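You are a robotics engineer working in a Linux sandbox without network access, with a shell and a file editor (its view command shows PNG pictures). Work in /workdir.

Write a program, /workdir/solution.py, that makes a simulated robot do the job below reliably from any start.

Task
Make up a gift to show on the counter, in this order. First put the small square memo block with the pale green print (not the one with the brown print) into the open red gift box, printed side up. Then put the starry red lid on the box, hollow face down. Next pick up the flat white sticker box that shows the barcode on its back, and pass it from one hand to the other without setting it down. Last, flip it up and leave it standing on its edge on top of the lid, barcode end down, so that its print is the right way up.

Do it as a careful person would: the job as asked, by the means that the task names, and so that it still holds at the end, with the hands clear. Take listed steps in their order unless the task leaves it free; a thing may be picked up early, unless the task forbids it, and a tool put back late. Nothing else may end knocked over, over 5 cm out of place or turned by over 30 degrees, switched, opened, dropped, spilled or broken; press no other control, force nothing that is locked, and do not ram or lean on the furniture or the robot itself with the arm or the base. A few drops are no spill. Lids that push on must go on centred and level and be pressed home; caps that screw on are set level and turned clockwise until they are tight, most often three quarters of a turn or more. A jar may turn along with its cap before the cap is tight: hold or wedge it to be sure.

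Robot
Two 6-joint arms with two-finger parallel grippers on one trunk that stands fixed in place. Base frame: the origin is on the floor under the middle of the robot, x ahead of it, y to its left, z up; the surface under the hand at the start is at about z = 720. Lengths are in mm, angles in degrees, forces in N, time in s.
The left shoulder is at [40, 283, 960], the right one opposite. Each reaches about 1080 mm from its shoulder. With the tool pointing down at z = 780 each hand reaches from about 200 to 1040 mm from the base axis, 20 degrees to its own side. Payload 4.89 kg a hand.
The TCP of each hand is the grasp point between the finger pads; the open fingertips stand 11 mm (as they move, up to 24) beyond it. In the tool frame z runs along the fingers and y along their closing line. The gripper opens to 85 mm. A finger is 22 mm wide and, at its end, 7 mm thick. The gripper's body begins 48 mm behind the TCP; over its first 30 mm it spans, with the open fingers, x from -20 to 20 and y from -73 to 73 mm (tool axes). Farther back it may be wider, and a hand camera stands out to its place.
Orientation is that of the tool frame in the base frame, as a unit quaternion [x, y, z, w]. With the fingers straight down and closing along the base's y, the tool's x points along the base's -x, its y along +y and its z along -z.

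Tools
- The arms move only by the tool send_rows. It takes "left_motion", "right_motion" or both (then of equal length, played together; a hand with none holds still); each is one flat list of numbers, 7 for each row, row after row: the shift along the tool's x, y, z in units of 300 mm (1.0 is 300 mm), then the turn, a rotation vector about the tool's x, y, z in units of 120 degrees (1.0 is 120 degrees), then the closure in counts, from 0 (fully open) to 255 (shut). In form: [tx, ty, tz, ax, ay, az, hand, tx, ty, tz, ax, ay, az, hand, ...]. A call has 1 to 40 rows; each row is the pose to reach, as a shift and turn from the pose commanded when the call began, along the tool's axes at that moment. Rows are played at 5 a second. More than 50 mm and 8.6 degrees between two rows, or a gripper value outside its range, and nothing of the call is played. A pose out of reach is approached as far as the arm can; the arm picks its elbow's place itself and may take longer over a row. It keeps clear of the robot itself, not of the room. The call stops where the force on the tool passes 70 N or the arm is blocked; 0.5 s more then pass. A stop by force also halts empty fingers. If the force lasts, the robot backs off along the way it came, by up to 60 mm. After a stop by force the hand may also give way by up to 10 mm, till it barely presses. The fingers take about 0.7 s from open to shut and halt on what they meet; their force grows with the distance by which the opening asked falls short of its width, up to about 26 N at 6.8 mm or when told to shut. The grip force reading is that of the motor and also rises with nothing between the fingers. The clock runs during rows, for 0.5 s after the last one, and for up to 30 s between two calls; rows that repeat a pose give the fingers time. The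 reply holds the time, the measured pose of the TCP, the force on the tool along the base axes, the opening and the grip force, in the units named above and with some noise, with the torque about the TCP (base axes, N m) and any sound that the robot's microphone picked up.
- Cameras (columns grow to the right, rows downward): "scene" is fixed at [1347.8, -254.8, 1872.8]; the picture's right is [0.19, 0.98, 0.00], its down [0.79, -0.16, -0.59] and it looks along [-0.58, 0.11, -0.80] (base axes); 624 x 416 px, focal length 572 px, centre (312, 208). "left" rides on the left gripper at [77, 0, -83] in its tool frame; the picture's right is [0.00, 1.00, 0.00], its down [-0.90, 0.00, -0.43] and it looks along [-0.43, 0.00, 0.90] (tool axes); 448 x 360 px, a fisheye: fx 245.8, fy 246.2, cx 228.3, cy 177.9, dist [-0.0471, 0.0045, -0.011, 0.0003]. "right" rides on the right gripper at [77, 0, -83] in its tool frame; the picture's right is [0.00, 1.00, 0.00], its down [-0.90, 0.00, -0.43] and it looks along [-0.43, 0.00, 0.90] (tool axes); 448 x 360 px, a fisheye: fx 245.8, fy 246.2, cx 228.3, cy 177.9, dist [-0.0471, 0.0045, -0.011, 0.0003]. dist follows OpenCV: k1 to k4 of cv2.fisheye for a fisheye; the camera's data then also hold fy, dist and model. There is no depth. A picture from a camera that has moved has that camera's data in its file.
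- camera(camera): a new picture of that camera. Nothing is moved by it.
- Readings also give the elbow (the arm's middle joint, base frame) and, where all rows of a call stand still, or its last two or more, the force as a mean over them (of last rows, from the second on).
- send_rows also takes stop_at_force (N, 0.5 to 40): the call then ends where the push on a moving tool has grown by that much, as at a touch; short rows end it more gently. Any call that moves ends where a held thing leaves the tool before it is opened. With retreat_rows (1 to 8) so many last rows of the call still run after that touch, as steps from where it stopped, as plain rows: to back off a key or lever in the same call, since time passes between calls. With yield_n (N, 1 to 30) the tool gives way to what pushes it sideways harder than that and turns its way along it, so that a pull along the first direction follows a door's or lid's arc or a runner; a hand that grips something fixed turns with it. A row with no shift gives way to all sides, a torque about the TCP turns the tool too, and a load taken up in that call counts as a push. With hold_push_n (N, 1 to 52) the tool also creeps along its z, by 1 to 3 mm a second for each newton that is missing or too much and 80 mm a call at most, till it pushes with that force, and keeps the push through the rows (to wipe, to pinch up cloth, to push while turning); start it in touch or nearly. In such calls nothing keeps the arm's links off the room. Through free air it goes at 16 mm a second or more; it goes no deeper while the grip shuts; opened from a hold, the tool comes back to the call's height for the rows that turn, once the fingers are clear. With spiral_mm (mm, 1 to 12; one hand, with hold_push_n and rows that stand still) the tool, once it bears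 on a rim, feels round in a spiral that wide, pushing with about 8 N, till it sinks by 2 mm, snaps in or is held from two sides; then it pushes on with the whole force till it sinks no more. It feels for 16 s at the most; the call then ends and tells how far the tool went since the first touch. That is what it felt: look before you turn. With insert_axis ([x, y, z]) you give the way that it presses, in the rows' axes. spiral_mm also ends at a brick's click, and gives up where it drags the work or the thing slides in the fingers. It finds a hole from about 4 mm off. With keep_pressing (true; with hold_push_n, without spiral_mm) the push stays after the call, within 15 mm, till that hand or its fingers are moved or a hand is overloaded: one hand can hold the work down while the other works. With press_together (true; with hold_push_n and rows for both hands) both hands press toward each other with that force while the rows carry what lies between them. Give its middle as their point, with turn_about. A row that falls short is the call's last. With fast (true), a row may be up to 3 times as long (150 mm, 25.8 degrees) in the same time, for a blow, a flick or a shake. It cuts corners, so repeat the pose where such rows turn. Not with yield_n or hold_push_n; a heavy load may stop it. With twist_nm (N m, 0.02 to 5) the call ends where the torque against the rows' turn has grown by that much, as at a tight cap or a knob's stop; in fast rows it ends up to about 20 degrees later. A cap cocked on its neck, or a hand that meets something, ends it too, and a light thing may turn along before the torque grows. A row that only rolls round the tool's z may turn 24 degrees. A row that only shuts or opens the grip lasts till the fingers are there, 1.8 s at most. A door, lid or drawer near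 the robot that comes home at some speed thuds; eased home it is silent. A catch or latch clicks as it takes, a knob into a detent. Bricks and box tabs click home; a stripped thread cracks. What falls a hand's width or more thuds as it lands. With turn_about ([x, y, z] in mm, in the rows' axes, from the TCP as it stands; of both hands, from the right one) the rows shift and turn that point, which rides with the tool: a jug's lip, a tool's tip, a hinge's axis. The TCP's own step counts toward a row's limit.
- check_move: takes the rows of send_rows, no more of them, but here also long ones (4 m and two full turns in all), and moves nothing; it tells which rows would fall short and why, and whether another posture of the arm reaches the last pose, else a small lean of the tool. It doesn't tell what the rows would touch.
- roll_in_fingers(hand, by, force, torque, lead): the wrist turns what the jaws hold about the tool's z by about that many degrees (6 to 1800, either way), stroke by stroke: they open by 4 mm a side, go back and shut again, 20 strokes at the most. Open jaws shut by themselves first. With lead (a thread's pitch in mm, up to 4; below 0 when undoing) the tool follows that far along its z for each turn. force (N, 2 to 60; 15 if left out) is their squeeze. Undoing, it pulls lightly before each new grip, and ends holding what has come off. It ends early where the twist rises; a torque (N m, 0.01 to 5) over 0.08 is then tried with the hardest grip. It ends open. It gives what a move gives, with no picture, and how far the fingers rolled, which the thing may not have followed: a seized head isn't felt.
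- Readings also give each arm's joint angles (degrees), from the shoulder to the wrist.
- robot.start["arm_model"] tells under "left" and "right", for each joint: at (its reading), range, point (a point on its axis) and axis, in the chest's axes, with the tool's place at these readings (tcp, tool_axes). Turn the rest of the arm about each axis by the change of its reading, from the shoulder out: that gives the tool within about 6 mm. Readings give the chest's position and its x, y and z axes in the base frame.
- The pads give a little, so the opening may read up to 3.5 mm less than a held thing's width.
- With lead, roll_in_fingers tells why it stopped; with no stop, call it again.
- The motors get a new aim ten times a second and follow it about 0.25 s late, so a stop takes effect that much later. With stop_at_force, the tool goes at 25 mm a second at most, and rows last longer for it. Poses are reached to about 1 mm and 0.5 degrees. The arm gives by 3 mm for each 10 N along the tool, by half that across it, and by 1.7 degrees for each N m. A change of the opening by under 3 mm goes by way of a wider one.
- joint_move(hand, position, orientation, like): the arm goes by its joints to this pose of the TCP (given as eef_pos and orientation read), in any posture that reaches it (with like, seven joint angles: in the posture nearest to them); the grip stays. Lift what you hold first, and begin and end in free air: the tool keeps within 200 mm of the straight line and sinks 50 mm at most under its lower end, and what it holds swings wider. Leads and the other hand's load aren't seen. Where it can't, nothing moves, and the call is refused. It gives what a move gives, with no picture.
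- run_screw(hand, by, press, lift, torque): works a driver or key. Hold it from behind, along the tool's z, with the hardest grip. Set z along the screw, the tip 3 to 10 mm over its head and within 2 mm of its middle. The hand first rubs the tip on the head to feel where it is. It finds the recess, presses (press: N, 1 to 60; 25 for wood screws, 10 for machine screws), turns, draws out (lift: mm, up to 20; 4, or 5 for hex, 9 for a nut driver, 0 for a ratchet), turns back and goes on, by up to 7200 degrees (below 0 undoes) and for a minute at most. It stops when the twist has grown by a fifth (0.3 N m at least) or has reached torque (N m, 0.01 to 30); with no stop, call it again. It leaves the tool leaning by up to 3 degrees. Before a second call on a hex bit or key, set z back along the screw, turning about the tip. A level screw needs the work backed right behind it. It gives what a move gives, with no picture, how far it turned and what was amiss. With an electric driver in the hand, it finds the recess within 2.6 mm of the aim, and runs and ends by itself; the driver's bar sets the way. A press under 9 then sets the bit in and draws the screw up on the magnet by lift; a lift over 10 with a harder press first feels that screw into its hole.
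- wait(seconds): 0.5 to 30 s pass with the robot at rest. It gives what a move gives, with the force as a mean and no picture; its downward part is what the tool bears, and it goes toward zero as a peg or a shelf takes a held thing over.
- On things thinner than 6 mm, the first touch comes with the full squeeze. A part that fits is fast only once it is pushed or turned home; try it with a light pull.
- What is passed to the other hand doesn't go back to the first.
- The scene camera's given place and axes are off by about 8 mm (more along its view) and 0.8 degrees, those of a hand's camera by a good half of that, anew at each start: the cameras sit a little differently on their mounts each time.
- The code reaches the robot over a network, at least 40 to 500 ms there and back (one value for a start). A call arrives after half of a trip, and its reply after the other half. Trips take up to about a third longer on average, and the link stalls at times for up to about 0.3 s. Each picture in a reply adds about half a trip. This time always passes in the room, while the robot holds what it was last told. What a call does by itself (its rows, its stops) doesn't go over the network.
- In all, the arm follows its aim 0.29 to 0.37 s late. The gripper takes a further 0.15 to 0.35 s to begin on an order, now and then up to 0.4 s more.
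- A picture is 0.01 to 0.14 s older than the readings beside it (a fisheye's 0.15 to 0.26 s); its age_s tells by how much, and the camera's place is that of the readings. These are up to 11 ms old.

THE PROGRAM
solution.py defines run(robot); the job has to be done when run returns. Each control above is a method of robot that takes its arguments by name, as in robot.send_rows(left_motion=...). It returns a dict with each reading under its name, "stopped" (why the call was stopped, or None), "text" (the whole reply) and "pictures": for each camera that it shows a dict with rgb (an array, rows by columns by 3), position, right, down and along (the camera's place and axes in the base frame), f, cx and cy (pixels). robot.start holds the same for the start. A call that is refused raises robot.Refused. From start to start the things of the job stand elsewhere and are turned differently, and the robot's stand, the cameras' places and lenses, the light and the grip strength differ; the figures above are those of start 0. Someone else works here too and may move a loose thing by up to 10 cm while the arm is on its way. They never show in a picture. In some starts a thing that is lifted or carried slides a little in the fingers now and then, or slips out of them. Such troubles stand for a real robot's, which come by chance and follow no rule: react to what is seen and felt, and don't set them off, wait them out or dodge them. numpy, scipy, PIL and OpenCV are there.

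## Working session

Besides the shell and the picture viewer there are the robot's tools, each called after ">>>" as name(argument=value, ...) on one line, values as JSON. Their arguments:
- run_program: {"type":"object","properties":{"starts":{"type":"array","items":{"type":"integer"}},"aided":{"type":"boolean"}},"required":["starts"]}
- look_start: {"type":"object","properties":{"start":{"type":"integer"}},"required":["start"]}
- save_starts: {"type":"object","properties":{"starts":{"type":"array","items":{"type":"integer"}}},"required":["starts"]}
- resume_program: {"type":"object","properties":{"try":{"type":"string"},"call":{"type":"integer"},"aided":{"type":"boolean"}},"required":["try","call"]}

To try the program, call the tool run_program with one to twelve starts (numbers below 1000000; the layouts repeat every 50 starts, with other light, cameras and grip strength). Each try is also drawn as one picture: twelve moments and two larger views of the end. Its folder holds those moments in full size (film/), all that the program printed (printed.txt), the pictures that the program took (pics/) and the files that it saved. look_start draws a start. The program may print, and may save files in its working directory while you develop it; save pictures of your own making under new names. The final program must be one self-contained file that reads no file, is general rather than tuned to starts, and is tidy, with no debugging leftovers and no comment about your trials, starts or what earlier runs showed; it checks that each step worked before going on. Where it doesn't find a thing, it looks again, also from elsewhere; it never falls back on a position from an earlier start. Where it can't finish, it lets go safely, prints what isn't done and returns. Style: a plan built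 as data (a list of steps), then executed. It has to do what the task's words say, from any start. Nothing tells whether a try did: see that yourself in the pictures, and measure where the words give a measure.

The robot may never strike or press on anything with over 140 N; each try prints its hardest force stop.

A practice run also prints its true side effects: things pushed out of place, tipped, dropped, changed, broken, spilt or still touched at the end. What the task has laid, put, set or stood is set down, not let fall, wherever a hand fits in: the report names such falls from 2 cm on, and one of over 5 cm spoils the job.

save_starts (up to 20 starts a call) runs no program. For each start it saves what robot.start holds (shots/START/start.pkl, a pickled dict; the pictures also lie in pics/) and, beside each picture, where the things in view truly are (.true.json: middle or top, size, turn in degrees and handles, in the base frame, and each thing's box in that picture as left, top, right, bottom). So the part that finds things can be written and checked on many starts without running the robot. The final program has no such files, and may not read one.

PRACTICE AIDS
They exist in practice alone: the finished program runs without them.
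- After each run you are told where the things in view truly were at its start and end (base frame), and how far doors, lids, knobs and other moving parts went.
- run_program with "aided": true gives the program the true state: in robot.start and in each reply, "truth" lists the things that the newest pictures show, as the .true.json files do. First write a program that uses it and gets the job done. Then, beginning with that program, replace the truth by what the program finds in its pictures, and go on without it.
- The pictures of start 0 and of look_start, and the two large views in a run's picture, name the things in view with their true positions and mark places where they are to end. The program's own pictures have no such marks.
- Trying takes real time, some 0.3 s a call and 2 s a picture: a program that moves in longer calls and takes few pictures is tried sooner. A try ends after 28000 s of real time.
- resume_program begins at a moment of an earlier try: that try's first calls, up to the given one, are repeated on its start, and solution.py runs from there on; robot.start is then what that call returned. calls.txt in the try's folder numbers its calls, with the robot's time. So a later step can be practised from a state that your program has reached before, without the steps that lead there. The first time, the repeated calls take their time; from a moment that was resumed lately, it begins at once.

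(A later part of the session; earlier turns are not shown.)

```bash
cd /workdir; cat src/p3_scene.py src/p4_arms.py src/p5_work.py
```

```text
def against_paper(face):
    return face / np.maximum(cv2.morphologyEx(face, cv2.MORPH_CLOSE, np.ones((25, 25), np.uint8)), 1)


def starriness(views, T):
    """The share of a lid's top that small bright spots take."""
    spots = [cv2.morphologyEx(face[..., 1], cv2.MORPH_TOPHAT, np.ones((21, 21), np.uint8)) > 35
             for face in faces_of(views, LID, T, margin=14)]
    return max([0.0] + [mask.mean() for mask in spots])


def darkest_ink(views, T):
    """How dark the darkest print on a memo block's top is, and how far toward brown."""
    inks = [(1.0, 1.0, 1.0)]
    for face in faces_of(views, MEMO, T):
        tones = against_paper(face).reshape(-1, 3)
        inks.append(tones[np.argsort(tones[:, :2].sum(axis=1))[:40]].mean(axis=0))
    r, g, _ = np.mean(inks, axis=0)
    return 1 - g, (r - g) / (1.01 - g)


def barcode_ahead(views, T):
    """Above zero if the sticker box's barcode lies toward T's x, below if the other way."""
    ahead = behind = 0.0
    for face in faces_of(views, STICKER, T):
        ink = 1 - against_paper(face[..., 1])
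        ahead, behind = ahead + ink[107:127, 63:103].mean(), behind + ink[::-1, ::-1][107:127, 63:103].mean()
    return (ahead - behind) / (ahead + behind + 0.04)


def looks_right(views, name, T):
    if name == MEMO:
        darkness, brownness = darkest_ink(views, T)
        return darkness > 0.03 and brownness < 0.07
    if name == LID:
        return starriness(views, T) > 0.07
    return name == BOX or abs(barcode_ahead(views, T)) > 0.15


def counter_edge(views):
    """The counter's near edge: its x on the base's y = 0 line and its slope."""
    grid = plan_grid((380, 760, -450, 350), COUNTER, 2.0)
    bright, seen = plan_view(views, grid, lambda v: np.log(v.rgb[..., 0] + 20))
    step = np.clip(bright[4:] - bright[:-4], -0.3, 0.3) * seen[4:] * seen[:-4]
    ys = grid[0, :, 1]
    best = (-np.inf, 0.0, 0.0)
    for slope in np.tan(np.radians(np.arange(-12, 12.1, 0.5))):
        rows = np.arange(len(step))[:, None] + slope * ys / 2
        lines = ndimage.map_coordinates(step, [rows, np.indices(rows.shape)[1]], order=1).mean(axis=1)
        lines = ndimage.gaussian_filter1d(lines, 1.0)
        best = max(best, (lines.max(), grid[lines.argmax() + 2, 0, 0], slope))
    if best[0] < 0.08:
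        raise Trouble("the counter's edge is not seen")
    return pose([best[1], 0, COUNTER], turn(Z, -np.degrees(np.arctan(best[2]))))


# ------------------------------------------------------------------------- the clutter


def spread_by(mask, pixels):
    return cv2.dilate(mask.astype(np.uint8), np.ones((pixels, pixels), np.uint8)) > 0


def open_ground(view, things, edge):
    """For each pixel, the height down to which its ray is known to be free."""
    r, g, b = np.moveaxis(view.rgb, -1, 0)
    wooden = (r > 0.9 * g) & (b < 0.96 * g) & (g > 40) & (view.redness < 0.12) & (view.clear > 0)
    shade = 125 * np.log(cv2.GaussianBlur(view.rgb, (0, 0), 0.8) + 30)
    slopes = [np.int16(cv2.Sobel(shade, -1, *order)) for order in ((1, 0), (0, 1))]
    smooth = wooden & ~spread_by(cv2.Canny(*slopes, 20, 50, L2gradient=True), 3)
    patches, count = ndimage.label(ndimage.binary_opening(smooth, np.ones((3, 3))))
    cells = view.read(patches.astype(np.float32), np.round(view.project(plan_grid(AREA, COUNTER, 8.0))))
    areas = np.bincount(cells.astype(int).ravel(), minlength=count + 1) * 8.0**2
    bare = spread_by((areas > 180.0**2)[patches] & (patches > 0), 5)

    floor = np.zeros(np.add(bare.shape, 2), bool)
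    pixels = np.round(view.project(carried(edge, plan_grid((-500, 10, -900, 900), 0, 3.0)))).astype(int)
    floor[tuple(np.clip(pixels[..., ::-1] + 1, 0, np.add(bare.shape, 1)).T)] = True
    bare |= spread_by(floor[1:-1, 1:-1], 5) & wooden

    ground = np.where(bare, COUNTER, np.inf).astype(np.float32)
    for name, T in things.items():
        rim = carried(T, np.array(list(product((-0.53, 0, 0.53), repeat=3))) * SIZE[name])
        mask = cv2.fillConvexPoly(np.zeros_like(view.clear), cv2.convexHull(np.int32(view.project(rim))), 1)
        inside = mask * view.clear > 0
        ground[inside] = np.minimum(ground[inside], rim[:, 2].max())
    return cv2.morphologyEx(ground, cv2.MORPH_OPEN, np.ones((5, 5), np.uint8))


class Clutter:
    """Whatever else stands on the counter: the space through which no picture sees it bare."""

    EXTENT = (440.0, 1200.0, -780.0, 780.0)
    VOXEL = 7.0
    HEIGHT = 290.0
    OVERHANG = 0.2

    def __init__(self, views, things, edge):
        grounds = [open_ground(view, things, edge) for view in views]

        def free_rays(grid):
            return sum(cv2.remap(ground, np.float32(view.project(grid)), None, cv2.INTER_NEAREST,
                                 borderValue=np.inf) <= grid[..., 2] for view, ground in zip(views, grounds))

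        base = plan_grid(self.EXTENT, COUNTER + 10, self.VOXEL)
        rays = sum(view.read(view.clear, view.project(base)) for view in views)
        feet = (free_rays(base) <= 0.25 * rays) & (carried(inverse(edge), base)[..., 0] > 0)
        for name, T in things.items():
            feet &= (np.abs(carried(inverse(T), base)[..., :2]) > SIZE[name][:2] / 2 + 8).any(axis=-1)
        feet = ndimage.binary_opening(feet, np.ones((3, 3)))
        aside = ndimage.distance_transform_edt(~feet) * self.VOXEL
        layers = [feet] + [(free_rays(base + Z * rise) == 0) & (aside <= self.OVERHANG * rise)
                           for rise in np.arange(self.VOXEL, self.HEIGHT, self.VOXEL)]
        full = np.stack(layers + [np.zeros_like(feet)] * 12, axis=-1)
        labels, _ = ndimage.label(full)
        full &= np.isin(labels, labels[..., 0])
        self.origin = base[0, 0]
        self.field = self.VOXEL * np.float32(np.where(
            full, 0.5 - ndimage.distance_transform_edt(full), ndimage.distance_transform_edt(~full) - 0.5))

    def distance(self, points):
        index = (points - self.origin) / self.VOXEL
        inside = np.clip(index, 0, np.array(self.field.shape) - 1)
        distance = ndimage.map_coordinates(self.field, np.moveaxis(inside, -1, 0), order=1)
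        return np.where(distance > 0, np.hypot(distance, self.VOXEL * np.linalg.norm(index - inside, axis=-1)), distance)


# ------------------------------------------------------------------------------ motion

CAMERAS = (*HANDS, "scene")
MOST_ROWS = 40
FINE = np.linspace(0, 1, 600)


def paced(paths, mm, degrees):
    """Rows along finely sampled paths, at most `mm` and `degrees` apart, easing in and out."""
    strides = []
    for path in paths.values():
        turns = Rotation.from_matrix(np.swapaxes(path[:-1, :3, :3], 1, 2) @ path[1:, :3, :3]).magnitude()
        strides += [np.linalg.norm(np.diff(place(path), axis=0), axis=1) / mm, np.degrees(turns) / degrees]
    progress = np.concatenate([[0], np.cumsum(np.max(strides, axis=0) + 1e-9)])
    rows = np.arange(1, int(progress[-1]) + 4)
    reached = np.cumsum(np.minimum(np.minimum(rows, rows[::-1]), 3))
    picks = np.searchsorted(progress, progress[-1] * reached / reached[-1]).clip(0, len(progress) - 1)
    return {hand: path[picks] for hand, path in paths.items()}


class Arms:
    """The robot's arms and cameras, driven in the base frame."""

    def __init__(self, robot):
        self.robot, self.reading = robot, robot.start
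        self.asked = dict.fromkeys(HANDS, JAW)
        self.mounts = {camera: np.zeros(6) for camera in CAMERAS}

    def tool(self, hand):
        axes = Rotation.from_quat(self.reading[f"{hand}_orientation"]).as_matrix()
        return pose(self.reading[f"{hand}_eef_pos"], axes)

    def opening(self, hand):
        return float(np.clip(self.reading[f"{hand}_gripper_width"], 0, JAW))

    def wrench(self, about):
        """The force on both tools together, and its moment (N mm) about a point."""
        self.reading = reading = self.robot.wait(seconds=0.6)
        forces = {hand: np.array(reading.get(f"{hand}_mean force", reading[f"{hand}_contact_force"])) for hand in HANDS}
        moments = [1000 * np.array(reading[f"{hand}_moment"]) + np.cross(place(self.tool(hand)) - about, force)
                   for hand, force in forces.items()]
        return np.concatenate([sum(forces.values()), sum(moments)])

    def balls(self, hand):
        return body_balls(hand, joints(hand, self.tool(hand)), self.opening(hand))

    def play(self, paths, **options):
        """Plays rows of tool poses. Tells whether they ended at the touch that was asked for."""
        bases = {hand: self.tool(hand) for hand in paths}
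        for first in range(0, len(next(iter(paths.values()))), MOST_ROWS):
            motions = {}
            for hand, path in paths.items():
                part = path[first:first + MOST_ROWS]
                steps = inverse(bases[hand]) @ part
                turns = Rotation.from_matrix(steps[:, :3, :3]).as_rotvec(degrees=True)
                closure = np.full(len(part), round(3 * (JAW - self.asked[hand])))
                motions[f"{hand}_motion"] = np.column_stack([place(steps) / 300, turns / 120, closure]).ravel().tolist()
                bases[hand] = part[-1]
            self.reading = self.robot.send_rows(**motions, **options)
            reason = self.reading["stopped"]
            if reason and "stop_at_force" in options and "as was asked" in reason:
                return True
            if reason:
                raise (Slip if "left the tool" in reason else Trouble)(reason)
        return False

    def move(self, goals, mm=40.0, degrees=7.5, **options):
        """Moves in straight lines, `mm` a row at most."""
        paths = {hand: between(self.tool(hand), goal, FINE) for hand, goal in goals.items()}
        return self.play(paced(paths, mm, degrees), **options)

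    def move_off(self, goals, mm):
        """Moves empty hands off something that they touch."""
        try:
            self.move(goals, mm)
        except Slip:
            self.move(goals, mm)

    def stay(self, hands, rows, **options):
        self.play({hand: np.repeat(self.tool(hand)[None], rows, axis=0) for hand in hands}, **options)

    def grip(self, hand, opening):
        self.asked[hand] = opening
        self.stay([hand], 1)

    def look(self, cameras, cover=()):
        """New pictures; `cover` is what else but the arms may be in the way."""
        self.reading = self.robot.wait(seconds=0.5)
        cover = np.concatenate([self.balls(hand) for hand in HANDS] + list(cover))
        return [View(camera, self.robot.camera(camera=camera)["pictures"][camera], self.mounts, cover)
                for camera in cameras]


# ---------------------------------------------------------------------------- planning

NEVER = 100.0
SHUN = 3.0
TRUNK = (pose([45, 0, 770]), [250, 1080, 70]), (pose([0, 0, 700]), [160, 160, 1400])
PARKED = {hand: pose(MIRROR[hand] * [430, 400, 1080], DOWN) for hand in HANDS}
# Where the left hand looks from (x, y, z, turn, lean); the right hand mirrors it.
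SURVEY = [
    (560, 230, 1130, 0, 15), (780, 480, 1140, 0, 10), (800, 160, 1100, 0, 10),
    (740, 170, 1100, 80, 0), (720, 330, 1120, -70, 10), (790, 200, 1070, -150, 0),
]


def strain_of(room):
    """Zero where there is room enough (one or more), NEVER where there is none."""
    return np.clip(1 - room, 0, 2) ** 2 + NEVER * (room < 0)


class Scene:
    """Where everything is, and how tight a place or a posture would be.

    `shunned` holds the tool poses at which a hand has met trouble during the present step.
    """

    def __init__(self, things, edge, clutter):
        self.things, self.edge, self.clutter = things, edge, clutter
        self.shunned = {hand: [] for hand in HANDS}

    def crowding(self, balls, without=()):
        centres, radii = balls[..., :3], balls[..., 3]
        blocks = (nudged(self.edge, [500, 0, -500, 0, 0, 0]), [1000, 3000, 1000]), *TRUNK
        distances = [distance_to_block(centres, *block) for block in blocks]
        distances += [distance_to_thing(centres, name, T) for name, T in self.things.items() if name not in without]
        room = ((np.min(distances, axis=0) - radii) / (1 + radii / 2)).min(axis=-1)
        gap = (self.clutter.distance(centres) - radii).min(axis=-1)
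        return strain_of(room) + 2 * np.maximum(1 - gap / 20, 0) ** 2

    def strain(self, hand, T, opening, without=(), beside=None):
        """How near tool poses bring the arm to its limits, the room and the balls `beside` it."""
        q = joints(hand, T)
        strain = strain_of(joint_room(q) / 12)
        for spot in self.shunned[hand]:
            strain += SHUN * np.exp(-np.sum(((T - spot) / [0.4, 0.4, 0.4, 70]) ** 2, axis=(-1, -2)))
        able = strain < NEVER
        balls = body_balls(hand, q[able], np.broadcast_to(opening, able.shape)[able])
        extra = self.crowding(balls, without) + strain_of(room_between(balls[:, GRIPPER], balls[:, LONG_LINKS]))
        if beside is not None:
            extra += strain_of(room_between(balls, beside))
        strain[able] += extra
        return strain

    def snugness(self, name, T):
        """The crowding of a thing itself, a little above these poses."""
        return self.crowding(moved_balls(shifted(T, 8 * Z), thing_balls(name)), [name])


def path_by_joints(hand, A, B, shares):
    start, end = joints(hand, A), joints(hand, B)
    return arm_frames(hand, start + np.multiply.outer(shares, end - start))[0]


def route_through(hand, ways, by_joints, shares):
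    legs = [between(A, B, shares) for A, B in zip(ways, ways[1:])]
    if by_joints:
        legs[1:-1] = [path_by_joints(hand, A, B, shares) for A, B in zip(ways[1:-2], ways[2:-1])]
    return np.concatenate(legs)


def search(views, name, area, others, on=COUNTER, strict=True):
    """The pose of the thing lying at that height within the area, or None."""
    def taken(T):
        return any(other != name and np.linalg.norm(place(T) - place(at)) < 50 for other, at in others.items())

    fits = [fit_thing(views, name, T) for T in rough_places(views, name, area, on) if not taken(T)]
    fits = [fit for fit in fits if (fit.sure or not strict) and looks_right(views, name, fit.pose)]
    if not fits:
        return None
    T = max(fits, key=lambda fit: fit.support).pose
    return nudged(T, [0, 0, 0, 0, 0, 180]) if name == STICKER and barcode_ahead(views, T) < 0 else T


def make_out(views, overview):
    """Finds the things, calibrates the cameras on them and returns the scene."""
    for strict, names in ((False, (LID, BOX, STICKER)), (True, (LID, BOX, STICKER, MEMO))):
        things = {}
        for name in names:
            T = search(views, name, AREA, things, strict=strict)
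            if T is not None:
                things[name] = T
            elif strict:
                raise Trouble(f"the {name} is not found")
        if things:
            calibrate(views, things, HANDS, (3, 2) if strict else (9, 5, 3, 2))
    calibrate(views + overview, things, ["scene"], (16, 9, 5, 3, 2))
    edge = counter_edge(views)
    return Scene(things, edge, Clutter(views + overview, things, edge))
```

```bash
cd /workdir; cat src/p6_moves.py src/p7_worker.py
```

```text
# ------------------------------------------------------------------------------- holds

FINGER_WIDTH, FINGER_THICKNESS = 22.0, 7.0
RISE = 75.0
LID_GAP = 8.0
PINCH_OPENING, PINCH_APPROACH = 44.0, 65.0
OVER_EDGE = 21.0


@dataclass
class Holds:
    """Ways to hold a thing: for each hand in it, tool poses in the thing's frame and openings.

    `faults` is what speaks against each way, wherever the thing is.
    """

    name: str
    grips: dict
    openings: dict
    faults: np.ndarray

    @classmethod
    def of(cls, name, ways, faults=0.0):
        """From a list of {hand: (grip, opening)}."""
        grips, openings = ({hand: np.array([way[hand][i] for way in ways]) for hand in ways[0]} for i in (0, 1))
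        return cls(name, grips, openings, np.zeros(len(ways)) + faults)

    def __getitem__(self, which):
        grips, openings = ({hand: part[hand][which] for hand in part} for part in (self.grips, self.openings))
        return Holds(self.name, grips, openings, self.faults[which])

    def way(self, index):
        return {hand: (self.grips[hand][index], self.openings[hand][index]) for hand in self.grips}

    def strain(self, scene, poses):
        """The strain of each hold (rows) with the thing at each of the poses (columns)."""
        tools = {hand: poses @ grips[:, None] for hand, grips in self.grips.items()}
        strain = sum(scene.strain(hand, T, self.openings[hand][:, None], [self.name]) for hand, T in tools.items())
        if len(tools) == 2:
            rows, columns = np.nonzero(strain < NEVER)
            both = [body_balls(hand, joints(hand, T[rows, columns]), self.openings[hand][rows])
                    for hand, T in tools.items()]
            strain[rows, columns] += strain_of(room_between(*both))
        return strain + self.faults[:, None]

    def lifting_strain(self, scene, poses):
        return np.maximum(self.strain(scene, poses), self.strain(scene, shifted(poses, RISE * Z)))

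    def backed(self, hand, distance):
        return replace(self, grips={**self.grips, hand: backed(self.grips[hand], distance)})


def tip_corners(axes, opening):
    """The fingertips' outer corners, from the TCP."""
    return np.array([(x * FINGER_WIDTH / 2, y * (opening / 2 + FINGER_THICKNESS), fingertip(opening))
                     for x, y in product((-1, 1), repeat=2)]) @ axes.T


def memo_holds(hand):
    """Grips on two sides of the memo block, the tool leaning about the line of closing."""
    ways, faults = [], []
    for side, lean in product(range(0, 360, 90), range(-48, 49, 12)):
        axes = turn(Z, side) @ turn(Y, lean) @ DOWN
        height = 4 - SIZE[MEMO][2] / 2 - tip_corners(axes, SIZE[MEMO][0])[:, 2].min()
        ways.append({hand: (pose(-8 * axes[:, 2] * [1, 1, 0] + height * Z, axes), SIZE[MEMO][0] + 10)})
        faults.append((lean / 100) ** 2)
    return Holds.of(MEMO, ways, faults)


def top_holds(name, hand):
    """Both fingertips set on the middle of the thing's top."""
    opening, ways = min(60.0, SIZE[name][1] - 30), []
    for side, lean in product(range(0, 360, 15), (0, -15, 15, -30, 30)):
        axes = turn(Z, side) @ turn(Y, lean) @ DOWN
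        tips = tip_corners(axes, opening)
        touch = tips[tips[:, 2] < tips[:, 2].min() + 0.5].mean(axis=0)
        ways.append({hand: (pose(Z * SIZE[name][2] / 2 - touch, axes), opening)})
    return Holds.of(name, ways)


def lid_grip(side, lean, tilt, roll, opening):
    """Fingertips just off the middle of a wall, the tool leaning outward and tilting along it."""
    axes = turn(X, tilt) @ turn(Y, lean) @ turn(Z, roll) @ DOWN
    tips = tip_corners(axes, opening)
    touch = tips[tips[:, 0] < tips[:, 0].min() + 0.5].mean(axis=0)
    wall = np.abs(turn(Z, side) @ X) @ SIZE[LID] / 2
    height = max(3 - SIZE[LID][2] / 2 - tips[:, 2].min(), -touch[2])
    return pose(axes=turn(Z, side)) @ pose([wall + LID_GAP - touch[0], -touch[1], height], axes), opening


def lid_holds():
    """One hand bears on a wall with open fingers, the other opposite it with open or shut ones."""
    broad = [(lean, 0, 0, JAW) for lean in (26, 18, 34)]
    narrow = [(14, tilt, roll, 0.0) for tilt in (-15, 15, -30, 30, -45, 45) for roll in (-90, 90)]
    ways, faults = [], []
    for left, right in (*product(broad, broad), *product(broad, narrow), *product(narrow, broad)):
        for side in range(0, 360, 90):
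            ways.append({"left": lid_grip(side, *left), "right": lid_grip(side + 180, *right)})
            faults.append(0.4 * (left in narrow or right in narrow) + 0.02 * (left != right))
    return Holds.of(LID, ways, faults)


def sticker_holds(hand):
    """Pinches round the sticker box's rim, the tool lying in its plane."""
    ways = []
    for side, along, slant, flip in product(range(0, 360, 90), (0, -21, 21, -42, 42), range(-45, 46, 15), (-1, 1)):
        out = turn(Z, side) @ X
        z = turn(Z, slant) @ -out
        position = out * (np.abs(out) @ SIZE[STICKER] / 2 - (15 if side % 180 == 0 else 9)) + along * np.cross(Z, out)
        ways.append({hand: (tool_pose(position, flip * np.cross(Z, z), z), PINCH_OPENING)})
    return Holds.of(STICKER, ways)


# ------------------------------------------------------------------------------ places


def free_spots(scene, name, count=160):
    """Poses spread over the open counter where the thing could be set down."""
    shares = np.outer(np.arange(1, 6 * count), [0.8191725, 0.6710436, 0.5497005]) % 1
    spots = scene.edge @ pose(shares * [260, 700, 0] + [SIZE[name][0] * 0.6 + 15, -420, SIZE[name][2] / 2],
                              turn(Z, 360 * shares[:, 2]))
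    padded = moved_balls(shifted(spots, 25 * Z), thing_balls(name) + [0, 0, 0, 8])
    return spots[scene.crowding(padded, [name]) < 0.3][:count]


def spots_at_edge(scene):
    """Poses of the sticker box in which it stands out over the counter's edge."""
    return np.array([scene.edge @ pose([OVER_EDGE, aside, SIZE[STICKER][2] / 2], turn(Z, yaw))
                     for aside, yaw in product(range(-400, 401, 50), range(0, 360, 30))])


def places_in_box(scene):
    """Poses of the memo block on the box's floor."""
    floor = WALL + SIZE[MEMO][2] / 2 - SIZE[BOX][2] / 2
    return np.array([scene.things[BOX] @ pose([0, aside, floor], turn(Z, side + skew))
                     for aside, skew, side in product((0, -7, 7), (0, -10, 10), range(0, 360, 90))])


LID_ON_BOX = pose([0, 0, (SIZE[BOX][2] - SIZE[LID][2]) / 2 + WALL])


def seats_on_box(scene):
    return scene.things[BOX] @ LID_ON_BOX @ pose(axes=turn(Z, np.array([0, 180])))


def stands_on_lid(scene):
    """Poses of the sticker box on its barcode end on the lid, and how far across the lid each is."""
    yaws = np.arange(0, 360, 15)
    poses = scene.things[LID] @ pose([0, 0, (SIZE[LID][2] + SIZE[STICKER][0]) / 2], turn(Z, yaws) @ turn(Y, 90))
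    return poses, 1.5 * np.cos(np.radians(yaws)) ** 8


def slid(scene, name, offsets):
    """The thing's poses after sliding by these offsets, and how tight the way there is."""
    T = scene.things[name]
    sweep = shifted(T, np.multiply.outer(np.linspace(0.1, 1, 10), offsets))
    return sweep[-1], np.maximum(scene.snugness(name, sweep).max(axis=0) - scene.snugness(name, T), 0)


# -------------------------------------------------------------- choosing the next move

AGAIN = 3.0
TOO_TIGHT = 40.0


@dataclass
class Move:
    """Take a thing with one of the holds and bring it to the target."""

    strain: float
    kind: str
    holds: Holds
    index: int
    target: np.ndarray


def best_moves(table, kind, holds, targets, count=1):
    cells = zip(*np.unravel_index(np.argsort(table, axis=None, kind="stable")[:count], table.shape))
    return [Move(table[row, column], kind, holds, row, targets[column]) for row, column in cells]


def slides(scene, name, targets, faults):
    """For each hand, the best way to draw the thing over the counter to one of the targets."""
    start, moves = scene.things[name], []
    order = np.argsort(faults)[:8]
    targets, faults = targets[order], faults[order]
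    for hand in HANDS:
        holds = top_holds(name, hand)
        lines = holds.grips[hand][:, :3, 1] @ start[:3, :3].T
        askew = (lines @ unit(place(targets) - place(start)).T) ** 2 + (1 + holds.grips[hand][:, 2:3, 2])
        table = holds.lifting_strain(scene, start[None]) + holds.lifting_strain(scene, targets) + 2 * askew + faults
        moves += best_moves(table, "slide", holds, targets)
    return moves


def ways_to(scene, holds, goals, faults=0.0):
    """Moves toward the goals: straight there, to a spot to change hold at, or a slide first."""
    name, start = holds.name, scene.things[holds.name]
    firsts = holds.lifting_strain(scene, start[None])
    ends = holds.lifting_strain(scene, goals) + faults
    moves = best_moves(firsts + ends, "put", holds, goals, 12)
    if moves[0].strain < AGAIN / 2:
        return moves
    takers, finishers = (np.argsort(strains.min(axis=1), kind="stable")[:24] for strains in (firsts, ends))
    last = ends.min(axis=1, keepdims=True)

    spots = free_spots(scene, name)
    onward = (holds[finishers].lifting_strain(scene, spots) + last[finishers]).min(axis=0)
    detour = sum(np.linalg.norm(place(spots) - place(T), axis=-1) for T in (start, goals[0])) / 500
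    table = firsts[takers] + holds[takers].lifting_strain(scene, spots) + onward + detour + AGAIN
    moves += best_moves(table, "shift", holds[takers], spots, 12)

    offsets = np.array([turn(Z, angle) @ X * far for far, angle in product((40, 80, 130), range(0, 360, 30))])
    targets, tight = slid(scene, name, offsets)
    inside = carried(inverse(scene.edge), place(targets))[:, 0] > SIZE[name][0] / 2
    onward = (holds.lifting_strain(scene, targets) + np.minimum(last, last.min() + AGAIN + 1)).min(axis=0)
    return moves + slides(scene, name, targets, onward + tight + NEVER * ~inside + AGAIN
                          + np.linalg.norm(offsets, axis=1) / 300)


def easiest(moves, what):
    move = min(moves, key=lambda move: move.strain)
    if move.strain > TOO_TIGHT:
        raise Trouble(f"no way to {what}")
    return move


# -------------------------------------------------------------------------- the worker

HOVER = 110.0
DRAG_FOLLOW = 0.95


class Worker:
    """Keeps track of the things and brings the hands to them.

    `loads` gives, for each hand that holds something, its name and its pose in the tool's frame.
    `lost` names the things that have to be sought before the work goes on.
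    """

    def __init__(self, robot):
        self.arms = Arms(robot)
        self.scene = None
        self.loads = {}
        self.lost = set()
        self.surveys = 0
        self.lid_on = False
        self.lid_home = False
        self.receiver = None

    # What the hands hold.

    def holder(self, name):
        return next((hand for hand, (held, _) in self.loads.items() if held == name), None)

    def load_pose(self, hand):
        return self.arms.tool(hand) @ self.loads[hand][1]

    def tool_for(self, hand, T):
        """The tool's pose that has the hand's load at T."""
        return T @ inverse(self.loads[hand][1])

    def load_balls(self, hand, tools):
        name, seat = self.loads[hand]
        return moved_balls(tools @ seat, thing_balls(name))

    def obstacle(self, hand):
        """The balls of an arm and of what it holds."""
        loads = [self.load_balls(hand, self.arms.tool(hand))] if hand in self.loads else []
        return np.concatenate([self.arms.balls(hand), *loads])

    def take(self, hand, name, T):
        self.loads[hand] = name, inverse(self.arms.tool(hand)) @ T
        self.scene.things.pop(name, None)

    def leave(self, hand):
        name = self.loads[hand][0]
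        self.scene.things[name] = self.load_pose(hand)
        del self.loads[hand]

    def gripping(self, hand, name):
        return abs(self.arms.opening(hand) - (SIZE[MEMO][0] if name == MEMO else SIZE[name][2]) + 1) < 4.5

    def check_grip(self, hand):
        name = self.loads[hand][0]
        if not self.gripping(hand, name):
            raise Trouble(f"the {name} is not in the {hand} hand")

    def grasp(self, hand, name, T):
        self.arms.grip(hand, SIZE[MEMO][0] - 12 if name == MEMO else 0.0)
        self.arms.stay([hand], 2)
        if not self.gripping(hand, name):
            raise Trouble(f"the {hand} hand missed the {name}")
        self.take(hand, name, T)

    # Moving.

    def route_cost(self, hand, ways, by_joints, opening):
        """How much tighter than its ends a route gets, and its cost in all."""
        scene, beside = self.scene, self.obstacle(OTHER[hand])
        if by_joints and joints(hand, np.array(ways))[:, 2].min() < 1:
            return NEVER, np.inf
        route = route_through(hand, ways, by_joints, np.linspace(0, 1, 16))
        strain, risk = scene.strain(hand, route, opening, beside=beside), 0.0
        if hand in self.loads:
            balls = self.load_balls(hand, route)
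            strain += scene.crowding(balls) + strain_of(room_between(balls, beside))
            centres = carried(inverse(scene.edge), balls[..., :3].mean(axis=-2))
            risk = by_joints + 2 * (centres[:, 0].min() < 5) + centres[:, 2].max() / 100
        swings = np.abs(np.diff(joints(hand, route), axis=0)).max(axis=1)
        worst = max(strain.max() - max(strain[0], strain[-1]), 0) + NEVER * (swings.max() > 45)
        return worst, 5 * worst + strain.mean() + swings.sum() / 400 + risk

    def travel(self, hand, goal, opening=None):
        """Takes the hand to the goal by the freest of several routes."""
        arms, options = self.arms, []
        start, width = arms.tool(hand), max(arms.opening(hand), opening or 0)
        for first, last, by_joints, via in product((0, 80, 180, 300), (0, 80, 180, 300), (0, 1), (0, 1)):
            ways = [start, shifted(start, first * Z), *[PARKED[hand]] * via, shifted(goal, last * Z), goal]
            options.append((*self.route_cost(hand, ways, by_joints, width), ways, by_joints))
        worst, _, ways, by_joints = min(options, key=lambda option: option[1])
        if worst > TOO_TIGHT:
            self.scene.shunned[hand].append(goal)
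            raise Trouble(f"no free way for the {hand} hand")
        if opening is not None:
            arms.asked[hand] = opening
        speeds = (25, 5) if hand in self.loads else (42, 7.5)
        arms.play(paced({hand: route_through(hand, ways, by_joints, FINE)}, *speeds))
        distance, angle = apart(arms.tool(hand), goal)
        if distance > 8 or angle > 4:
            raise Trouble(f"the {hand} hand fell short")
        if hand in self.loads:
            self.check_grip(hand)

    def park(self, *hands):
        for hand in hands:
            if max(apart(self.arms.tool(hand), PARKED[hand])) > 10:
                self.travel(hand, PARKED[hand], JAW)

    def feel_way(self, goals):
        """A slow straight move that should meet nothing; at a touch it goes back."""
        starts = {hand: self.arms.tool(hand) for hand in goals}
        if self.arms.move(goals, 5.0, 2.0, stop_at_force=5):
            self.arms.move_off(starts, 15)
            raise Trouble("a hand met something on its way")

    def touch_down(self, hand, goal, early):
        """Goes down until the hand or its load bears, at most `early` above the goal."""
        arms, start = self.arms, self.arms.tool(hand)
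        touched = (arms.move({hand: shifted(goal, 7 * Z)}, 5.0, 2.0, stop_at_force=4)
                   or arms.move({hand: shifted(goal, -9 * Z)}, 1.5, 1.0, stop_at_force=3))
        if not touched or place(arms.tool(hand))[2] > place(goal)[2] + early:
            arms.move({hand: start}, 15)
            raise Trouble(f"the {hand} hand found no footing where it was expected")

    def withdraw(self, hand, distance=70.0):
        """Draws an empty hand out of where it is, along its fingers or upward."""
        arms, start = self.arms, self.arms.tool(hand)
        ways = [unit(a * Z - b * start[:3, 2]) * distance for a, b in ((0, 1), (1, 1), (1, 0))]
        paths = np.array([shifted(start, np.outer(np.linspace(0.1, 1, 10), way)) for way in ways])
        strains = self.scene.strain(hand, paths, arms.opening(hand), beside=self.obstacle(OTHER[hand]))
        arms.move_off({hand: paths[strains.sum(axis=1).argmin(), -1]}, 12)

    # Looking.

    def look(self, cameras):
        return self.arms.look(cameras, [self.load_balls(hand, self.arms.tool(hand)) for hand in self.loads])

    def survey_views(self):
        """Pictures from high over the counter, from other places at each call."""
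        arms, views = self.arms, []
        offset = turn(Z, 130 * self.surveys) @ [35, 0, 20] * min(self.surveys, 1)
        self.surveys += 1
        arms.asked = dict.fromkeys(HANDS, JAW)
        arms.move({hand: pose([*place(arms.tool(hand))[:2], 1100], arms.tool(hand)[:3, :3]) for hand in HANDS})
        stations = [{hand: pose(m * np.add(position, offset), turn(Z, m[1] * yaw) @ turn(Y, -lean) @ DOWN)
                     for hand, m in MIRROR.items()} for *position, yaw, lean in SURVEY]
        for goals in [*stations, PARKED]:
            paths = {hand: path_by_joints(hand, arms.tool(hand), goals[hand], FINE) for hand in HANDS}
            arms.play(paced(paths, 42, 7.5))
            views += self.look(["scene"] if goals is PARKED else HANDS)
        return views[:-1], views[-1:]

    def go_look(self, hand, T, distance=290.0):
        """Brings the hand's camera to where it faces the broad side of a thing at T."""
        axes = np.array([turn(Z, yaw) @ turn(Y, -lean) @ DOWN
                         for yaw, lean in product(range(0, 360, 20), (-30, -10, 10, 30, 45))])
        sight = axes @ unit(np.array([-0.2, 0, 1]))
        tools = pose(place(T) - distance * sight - axes @ CAMERA, axes)
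        beside = self.obstacle(OTHER[hand])
        rays = place(T) - np.linspace(0.2, 1, 12)[:, None] * distance * sight[:, None]
        hidden = room_between(with_radii(rays, 25.0), self.arms.balls(OTHER[hand])) < 0
        swing = np.abs(joints(hand, tools) - joints(hand, self.arms.tool(hand))).max(axis=-1)
        faults = 4 * (1 - np.abs(sight @ T[:3, 2])) + 3 * hidden + swing / 150
        self.travel(hand, tools[np.argmin(self.scene.strain(hand, tools, JAW, beside=beside) + faults)], JAW)

    def locate(self, name, views, area=None):
        """Updates the thing's pose from these pictures; tells whether they show it."""
        things = self.scene.things
        x, y, z = place(things[name])
        fit = fit_thing(views, name, things[name])
        others = {other: T for other, T in things.items() if other not in self.lost and not self.lid_on}
        T = fit.pose if fit.sure and name not in self.lost else search(
            views, name, area or (x - 250, x + 250, y - 250, y + 250), others, z - SIZE[name][2] / 2)
        if T is None:
            return False
        things[name] = T
        self.lost.discard(name)
        if name == LID and self.lid_on:
            things[BOX] = T @ inverse(LID_ON_BOX)
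        return True

    def notice_moves(self, views):
        for name, T in list(self.scene.things.items()):
            if not (name == BOX and self.lid_on) and judge(views, name, T).refuted:
                self.locate(name, views)

    def miss(self, name):
        self.lost.add(name)
        raise Trouble(f"the {name} is not where it was")

    def glance(self, name, hands):
        """Looks at a thing again; tells whether it is still about where it was."""
        before, views = self.scene.things[name], self.look([*hands, "scene"])
        seen = self.locate(name, views[:-1])
        self.notice_moves(views)
        if not seen and not self.locate(name, views):
            self.miss(name)
        distance, angle = apart(before, self.scene.things[name])
        return distance < 8 and angle < 5

    def confirm(self, name, hands):
        """Makes sure from close by that a thing has stayed in its place."""
        if judge(self.look(hands), name, self.scene.things[name]).refuted:
            self.miss(name)

    def find_lost(self):
        """Seeks what is lost, first near where it was, then all over the counter."""
        free = [hand for hand in HANDS if hand not in self.loads]
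        for name in list(self.lost):
            views = []
            self.park(*free)
            for hand in free:
                self.go_look(hand, self.scene.things[name], 380)
                views += self.look([hand])
                self.park(hand)
            views += self.look(["scene"])
            self.notice_moves(views)
            if self.locate(name, views) or self.locate(name, views, AREA):
                continue
            if self.loads or not self.locate(name, self.survey_views()[0], AREA):
                raise Trouble(f"the {name} is not found")

    def follow_load(self, hand, cameras):
        """Measures how the load has slid between the fingers; tells whether it is seen there."""
        name = self.loads[hand][0]
        spread = np.array([15.0, 2, 15, 0, 15, 0])
        if name == STICKER or abs((self.loads[hand][1])[1, 0]) > 0.7:
            spread = FLAT if name == STICKER else np.array([2.0, 15, 15, 15, 0, 0])
        fit = fit_thing(self.arms.look(cameras), name, self.load_pose(hand), spread, (20, 12, 6, 3, 2))
        if fit.sure:
            self.take(hand, name, fit.pose)
        return fit.sure

    # Handling that several steps share.

    def slide(self, move):
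        """Draws a thing over the counter with the fingertips pressed on its top."""
        arms, name, things = self.arms, move.holds.name, self.scene.things
        (hand, (grip, opening)), = move.holds.way(move.index).items()
        self.park(OTHER[hand])
        self.travel(hand, backed(things[name] @ grip, HOVER), opening)
        if not self.glance(name, [hand]):
            return
        arms.move({hand: shifted(things[name] @ grip, 25 * Z)}, 20)
        self.touch_down(hand, things[name] @ grip, 8)
        self.confirm(name, [hand])
        way = (place(move.target) - place(things[name])) * [1, 1, 0]
        arms.move({hand: shifted(arms.tool(hand), way / DRAG_FOLLOW)}, 5, hold_push_n=5)
        things[name] = shifted(things[name], way)
        arms.move_off({hand: shifted(arms.tool(hand), 20 * Z)}, 8)
        arms.move({hand: backed(arms.tool(hand), HOVER - 20)}, 25)
        self.glance(name, [hand])

    def best_place(self, hand, places, faults, opening):
        name, seat = self.loads[hand]
        holds = Holds.of(name, [{hand: (inverse(seat), opening)}])
        table = holds.lifting_strain(self.scene, places) + self.scene.snugness(name, places) + faults
        return best_moves(table, "put", holds, places)[0]

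    def set_down(self, hand, target, opening):
        """Lowers the load onto what is under it, lets go and withdraws."""
        self.touch_down(hand, self.tool_for(hand, target), 20)
        self.check_grip(hand)
        self.leave(hand)
        self.arms.grip(hand, opening)
        self.withdraw(hand, 95)

    def put_aside(self, hand):
        """Sets the load down on the open counter."""
        name = self.loads[hand][0]
        spots, opening = (free_spots(self.scene, name), JAW) if name == MEMO else (
            spots_at_edge(self.scene), PINCH_OPENING)
        detours = np.linalg.norm(place(spots) - place(self.load_pose(hand)), axis=-1) / 500
        target = easiest([self.best_place(hand, spots, detours, opening)], f"set the {name} down").target
        self.travel(hand, self.tool_for(hand, shifted(target, 50 * Z)))
        self.set_down(hand, target, opening)

    def drop_load(self, hand):
        """Notes that the load has left the hand."""
        name, T = self.loads[hand][0], self.load_pose(hand)
        del self.loads[hand]
        if self.holder(name) is None:
            self.scene.things[name] = lying(name, *place(T)[:2], heading(T))
            self.lost.add(name)

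    def recover(self):
        """After trouble: notes what has slipped away, and gets empty hands into the open."""
        arms = self.arms
        for hand, (name, _) in list(self.loads.items()):
            if name == LID or not self.gripping(hand, name):
                self.drop_load(hand)
        for hand in HANDS:
            if max(apart(arms.tool(hand), PARKED[hand])) > 10:
                self.scene.shunned[hand].append(arms.tool(hand))
            if hand not in self.loads and place(arms.tool(hand))[2] < 1000:
                arms.grip(hand, min(JAW, arms.opening(hand) + 20))
                self.withdraw(hand)
```

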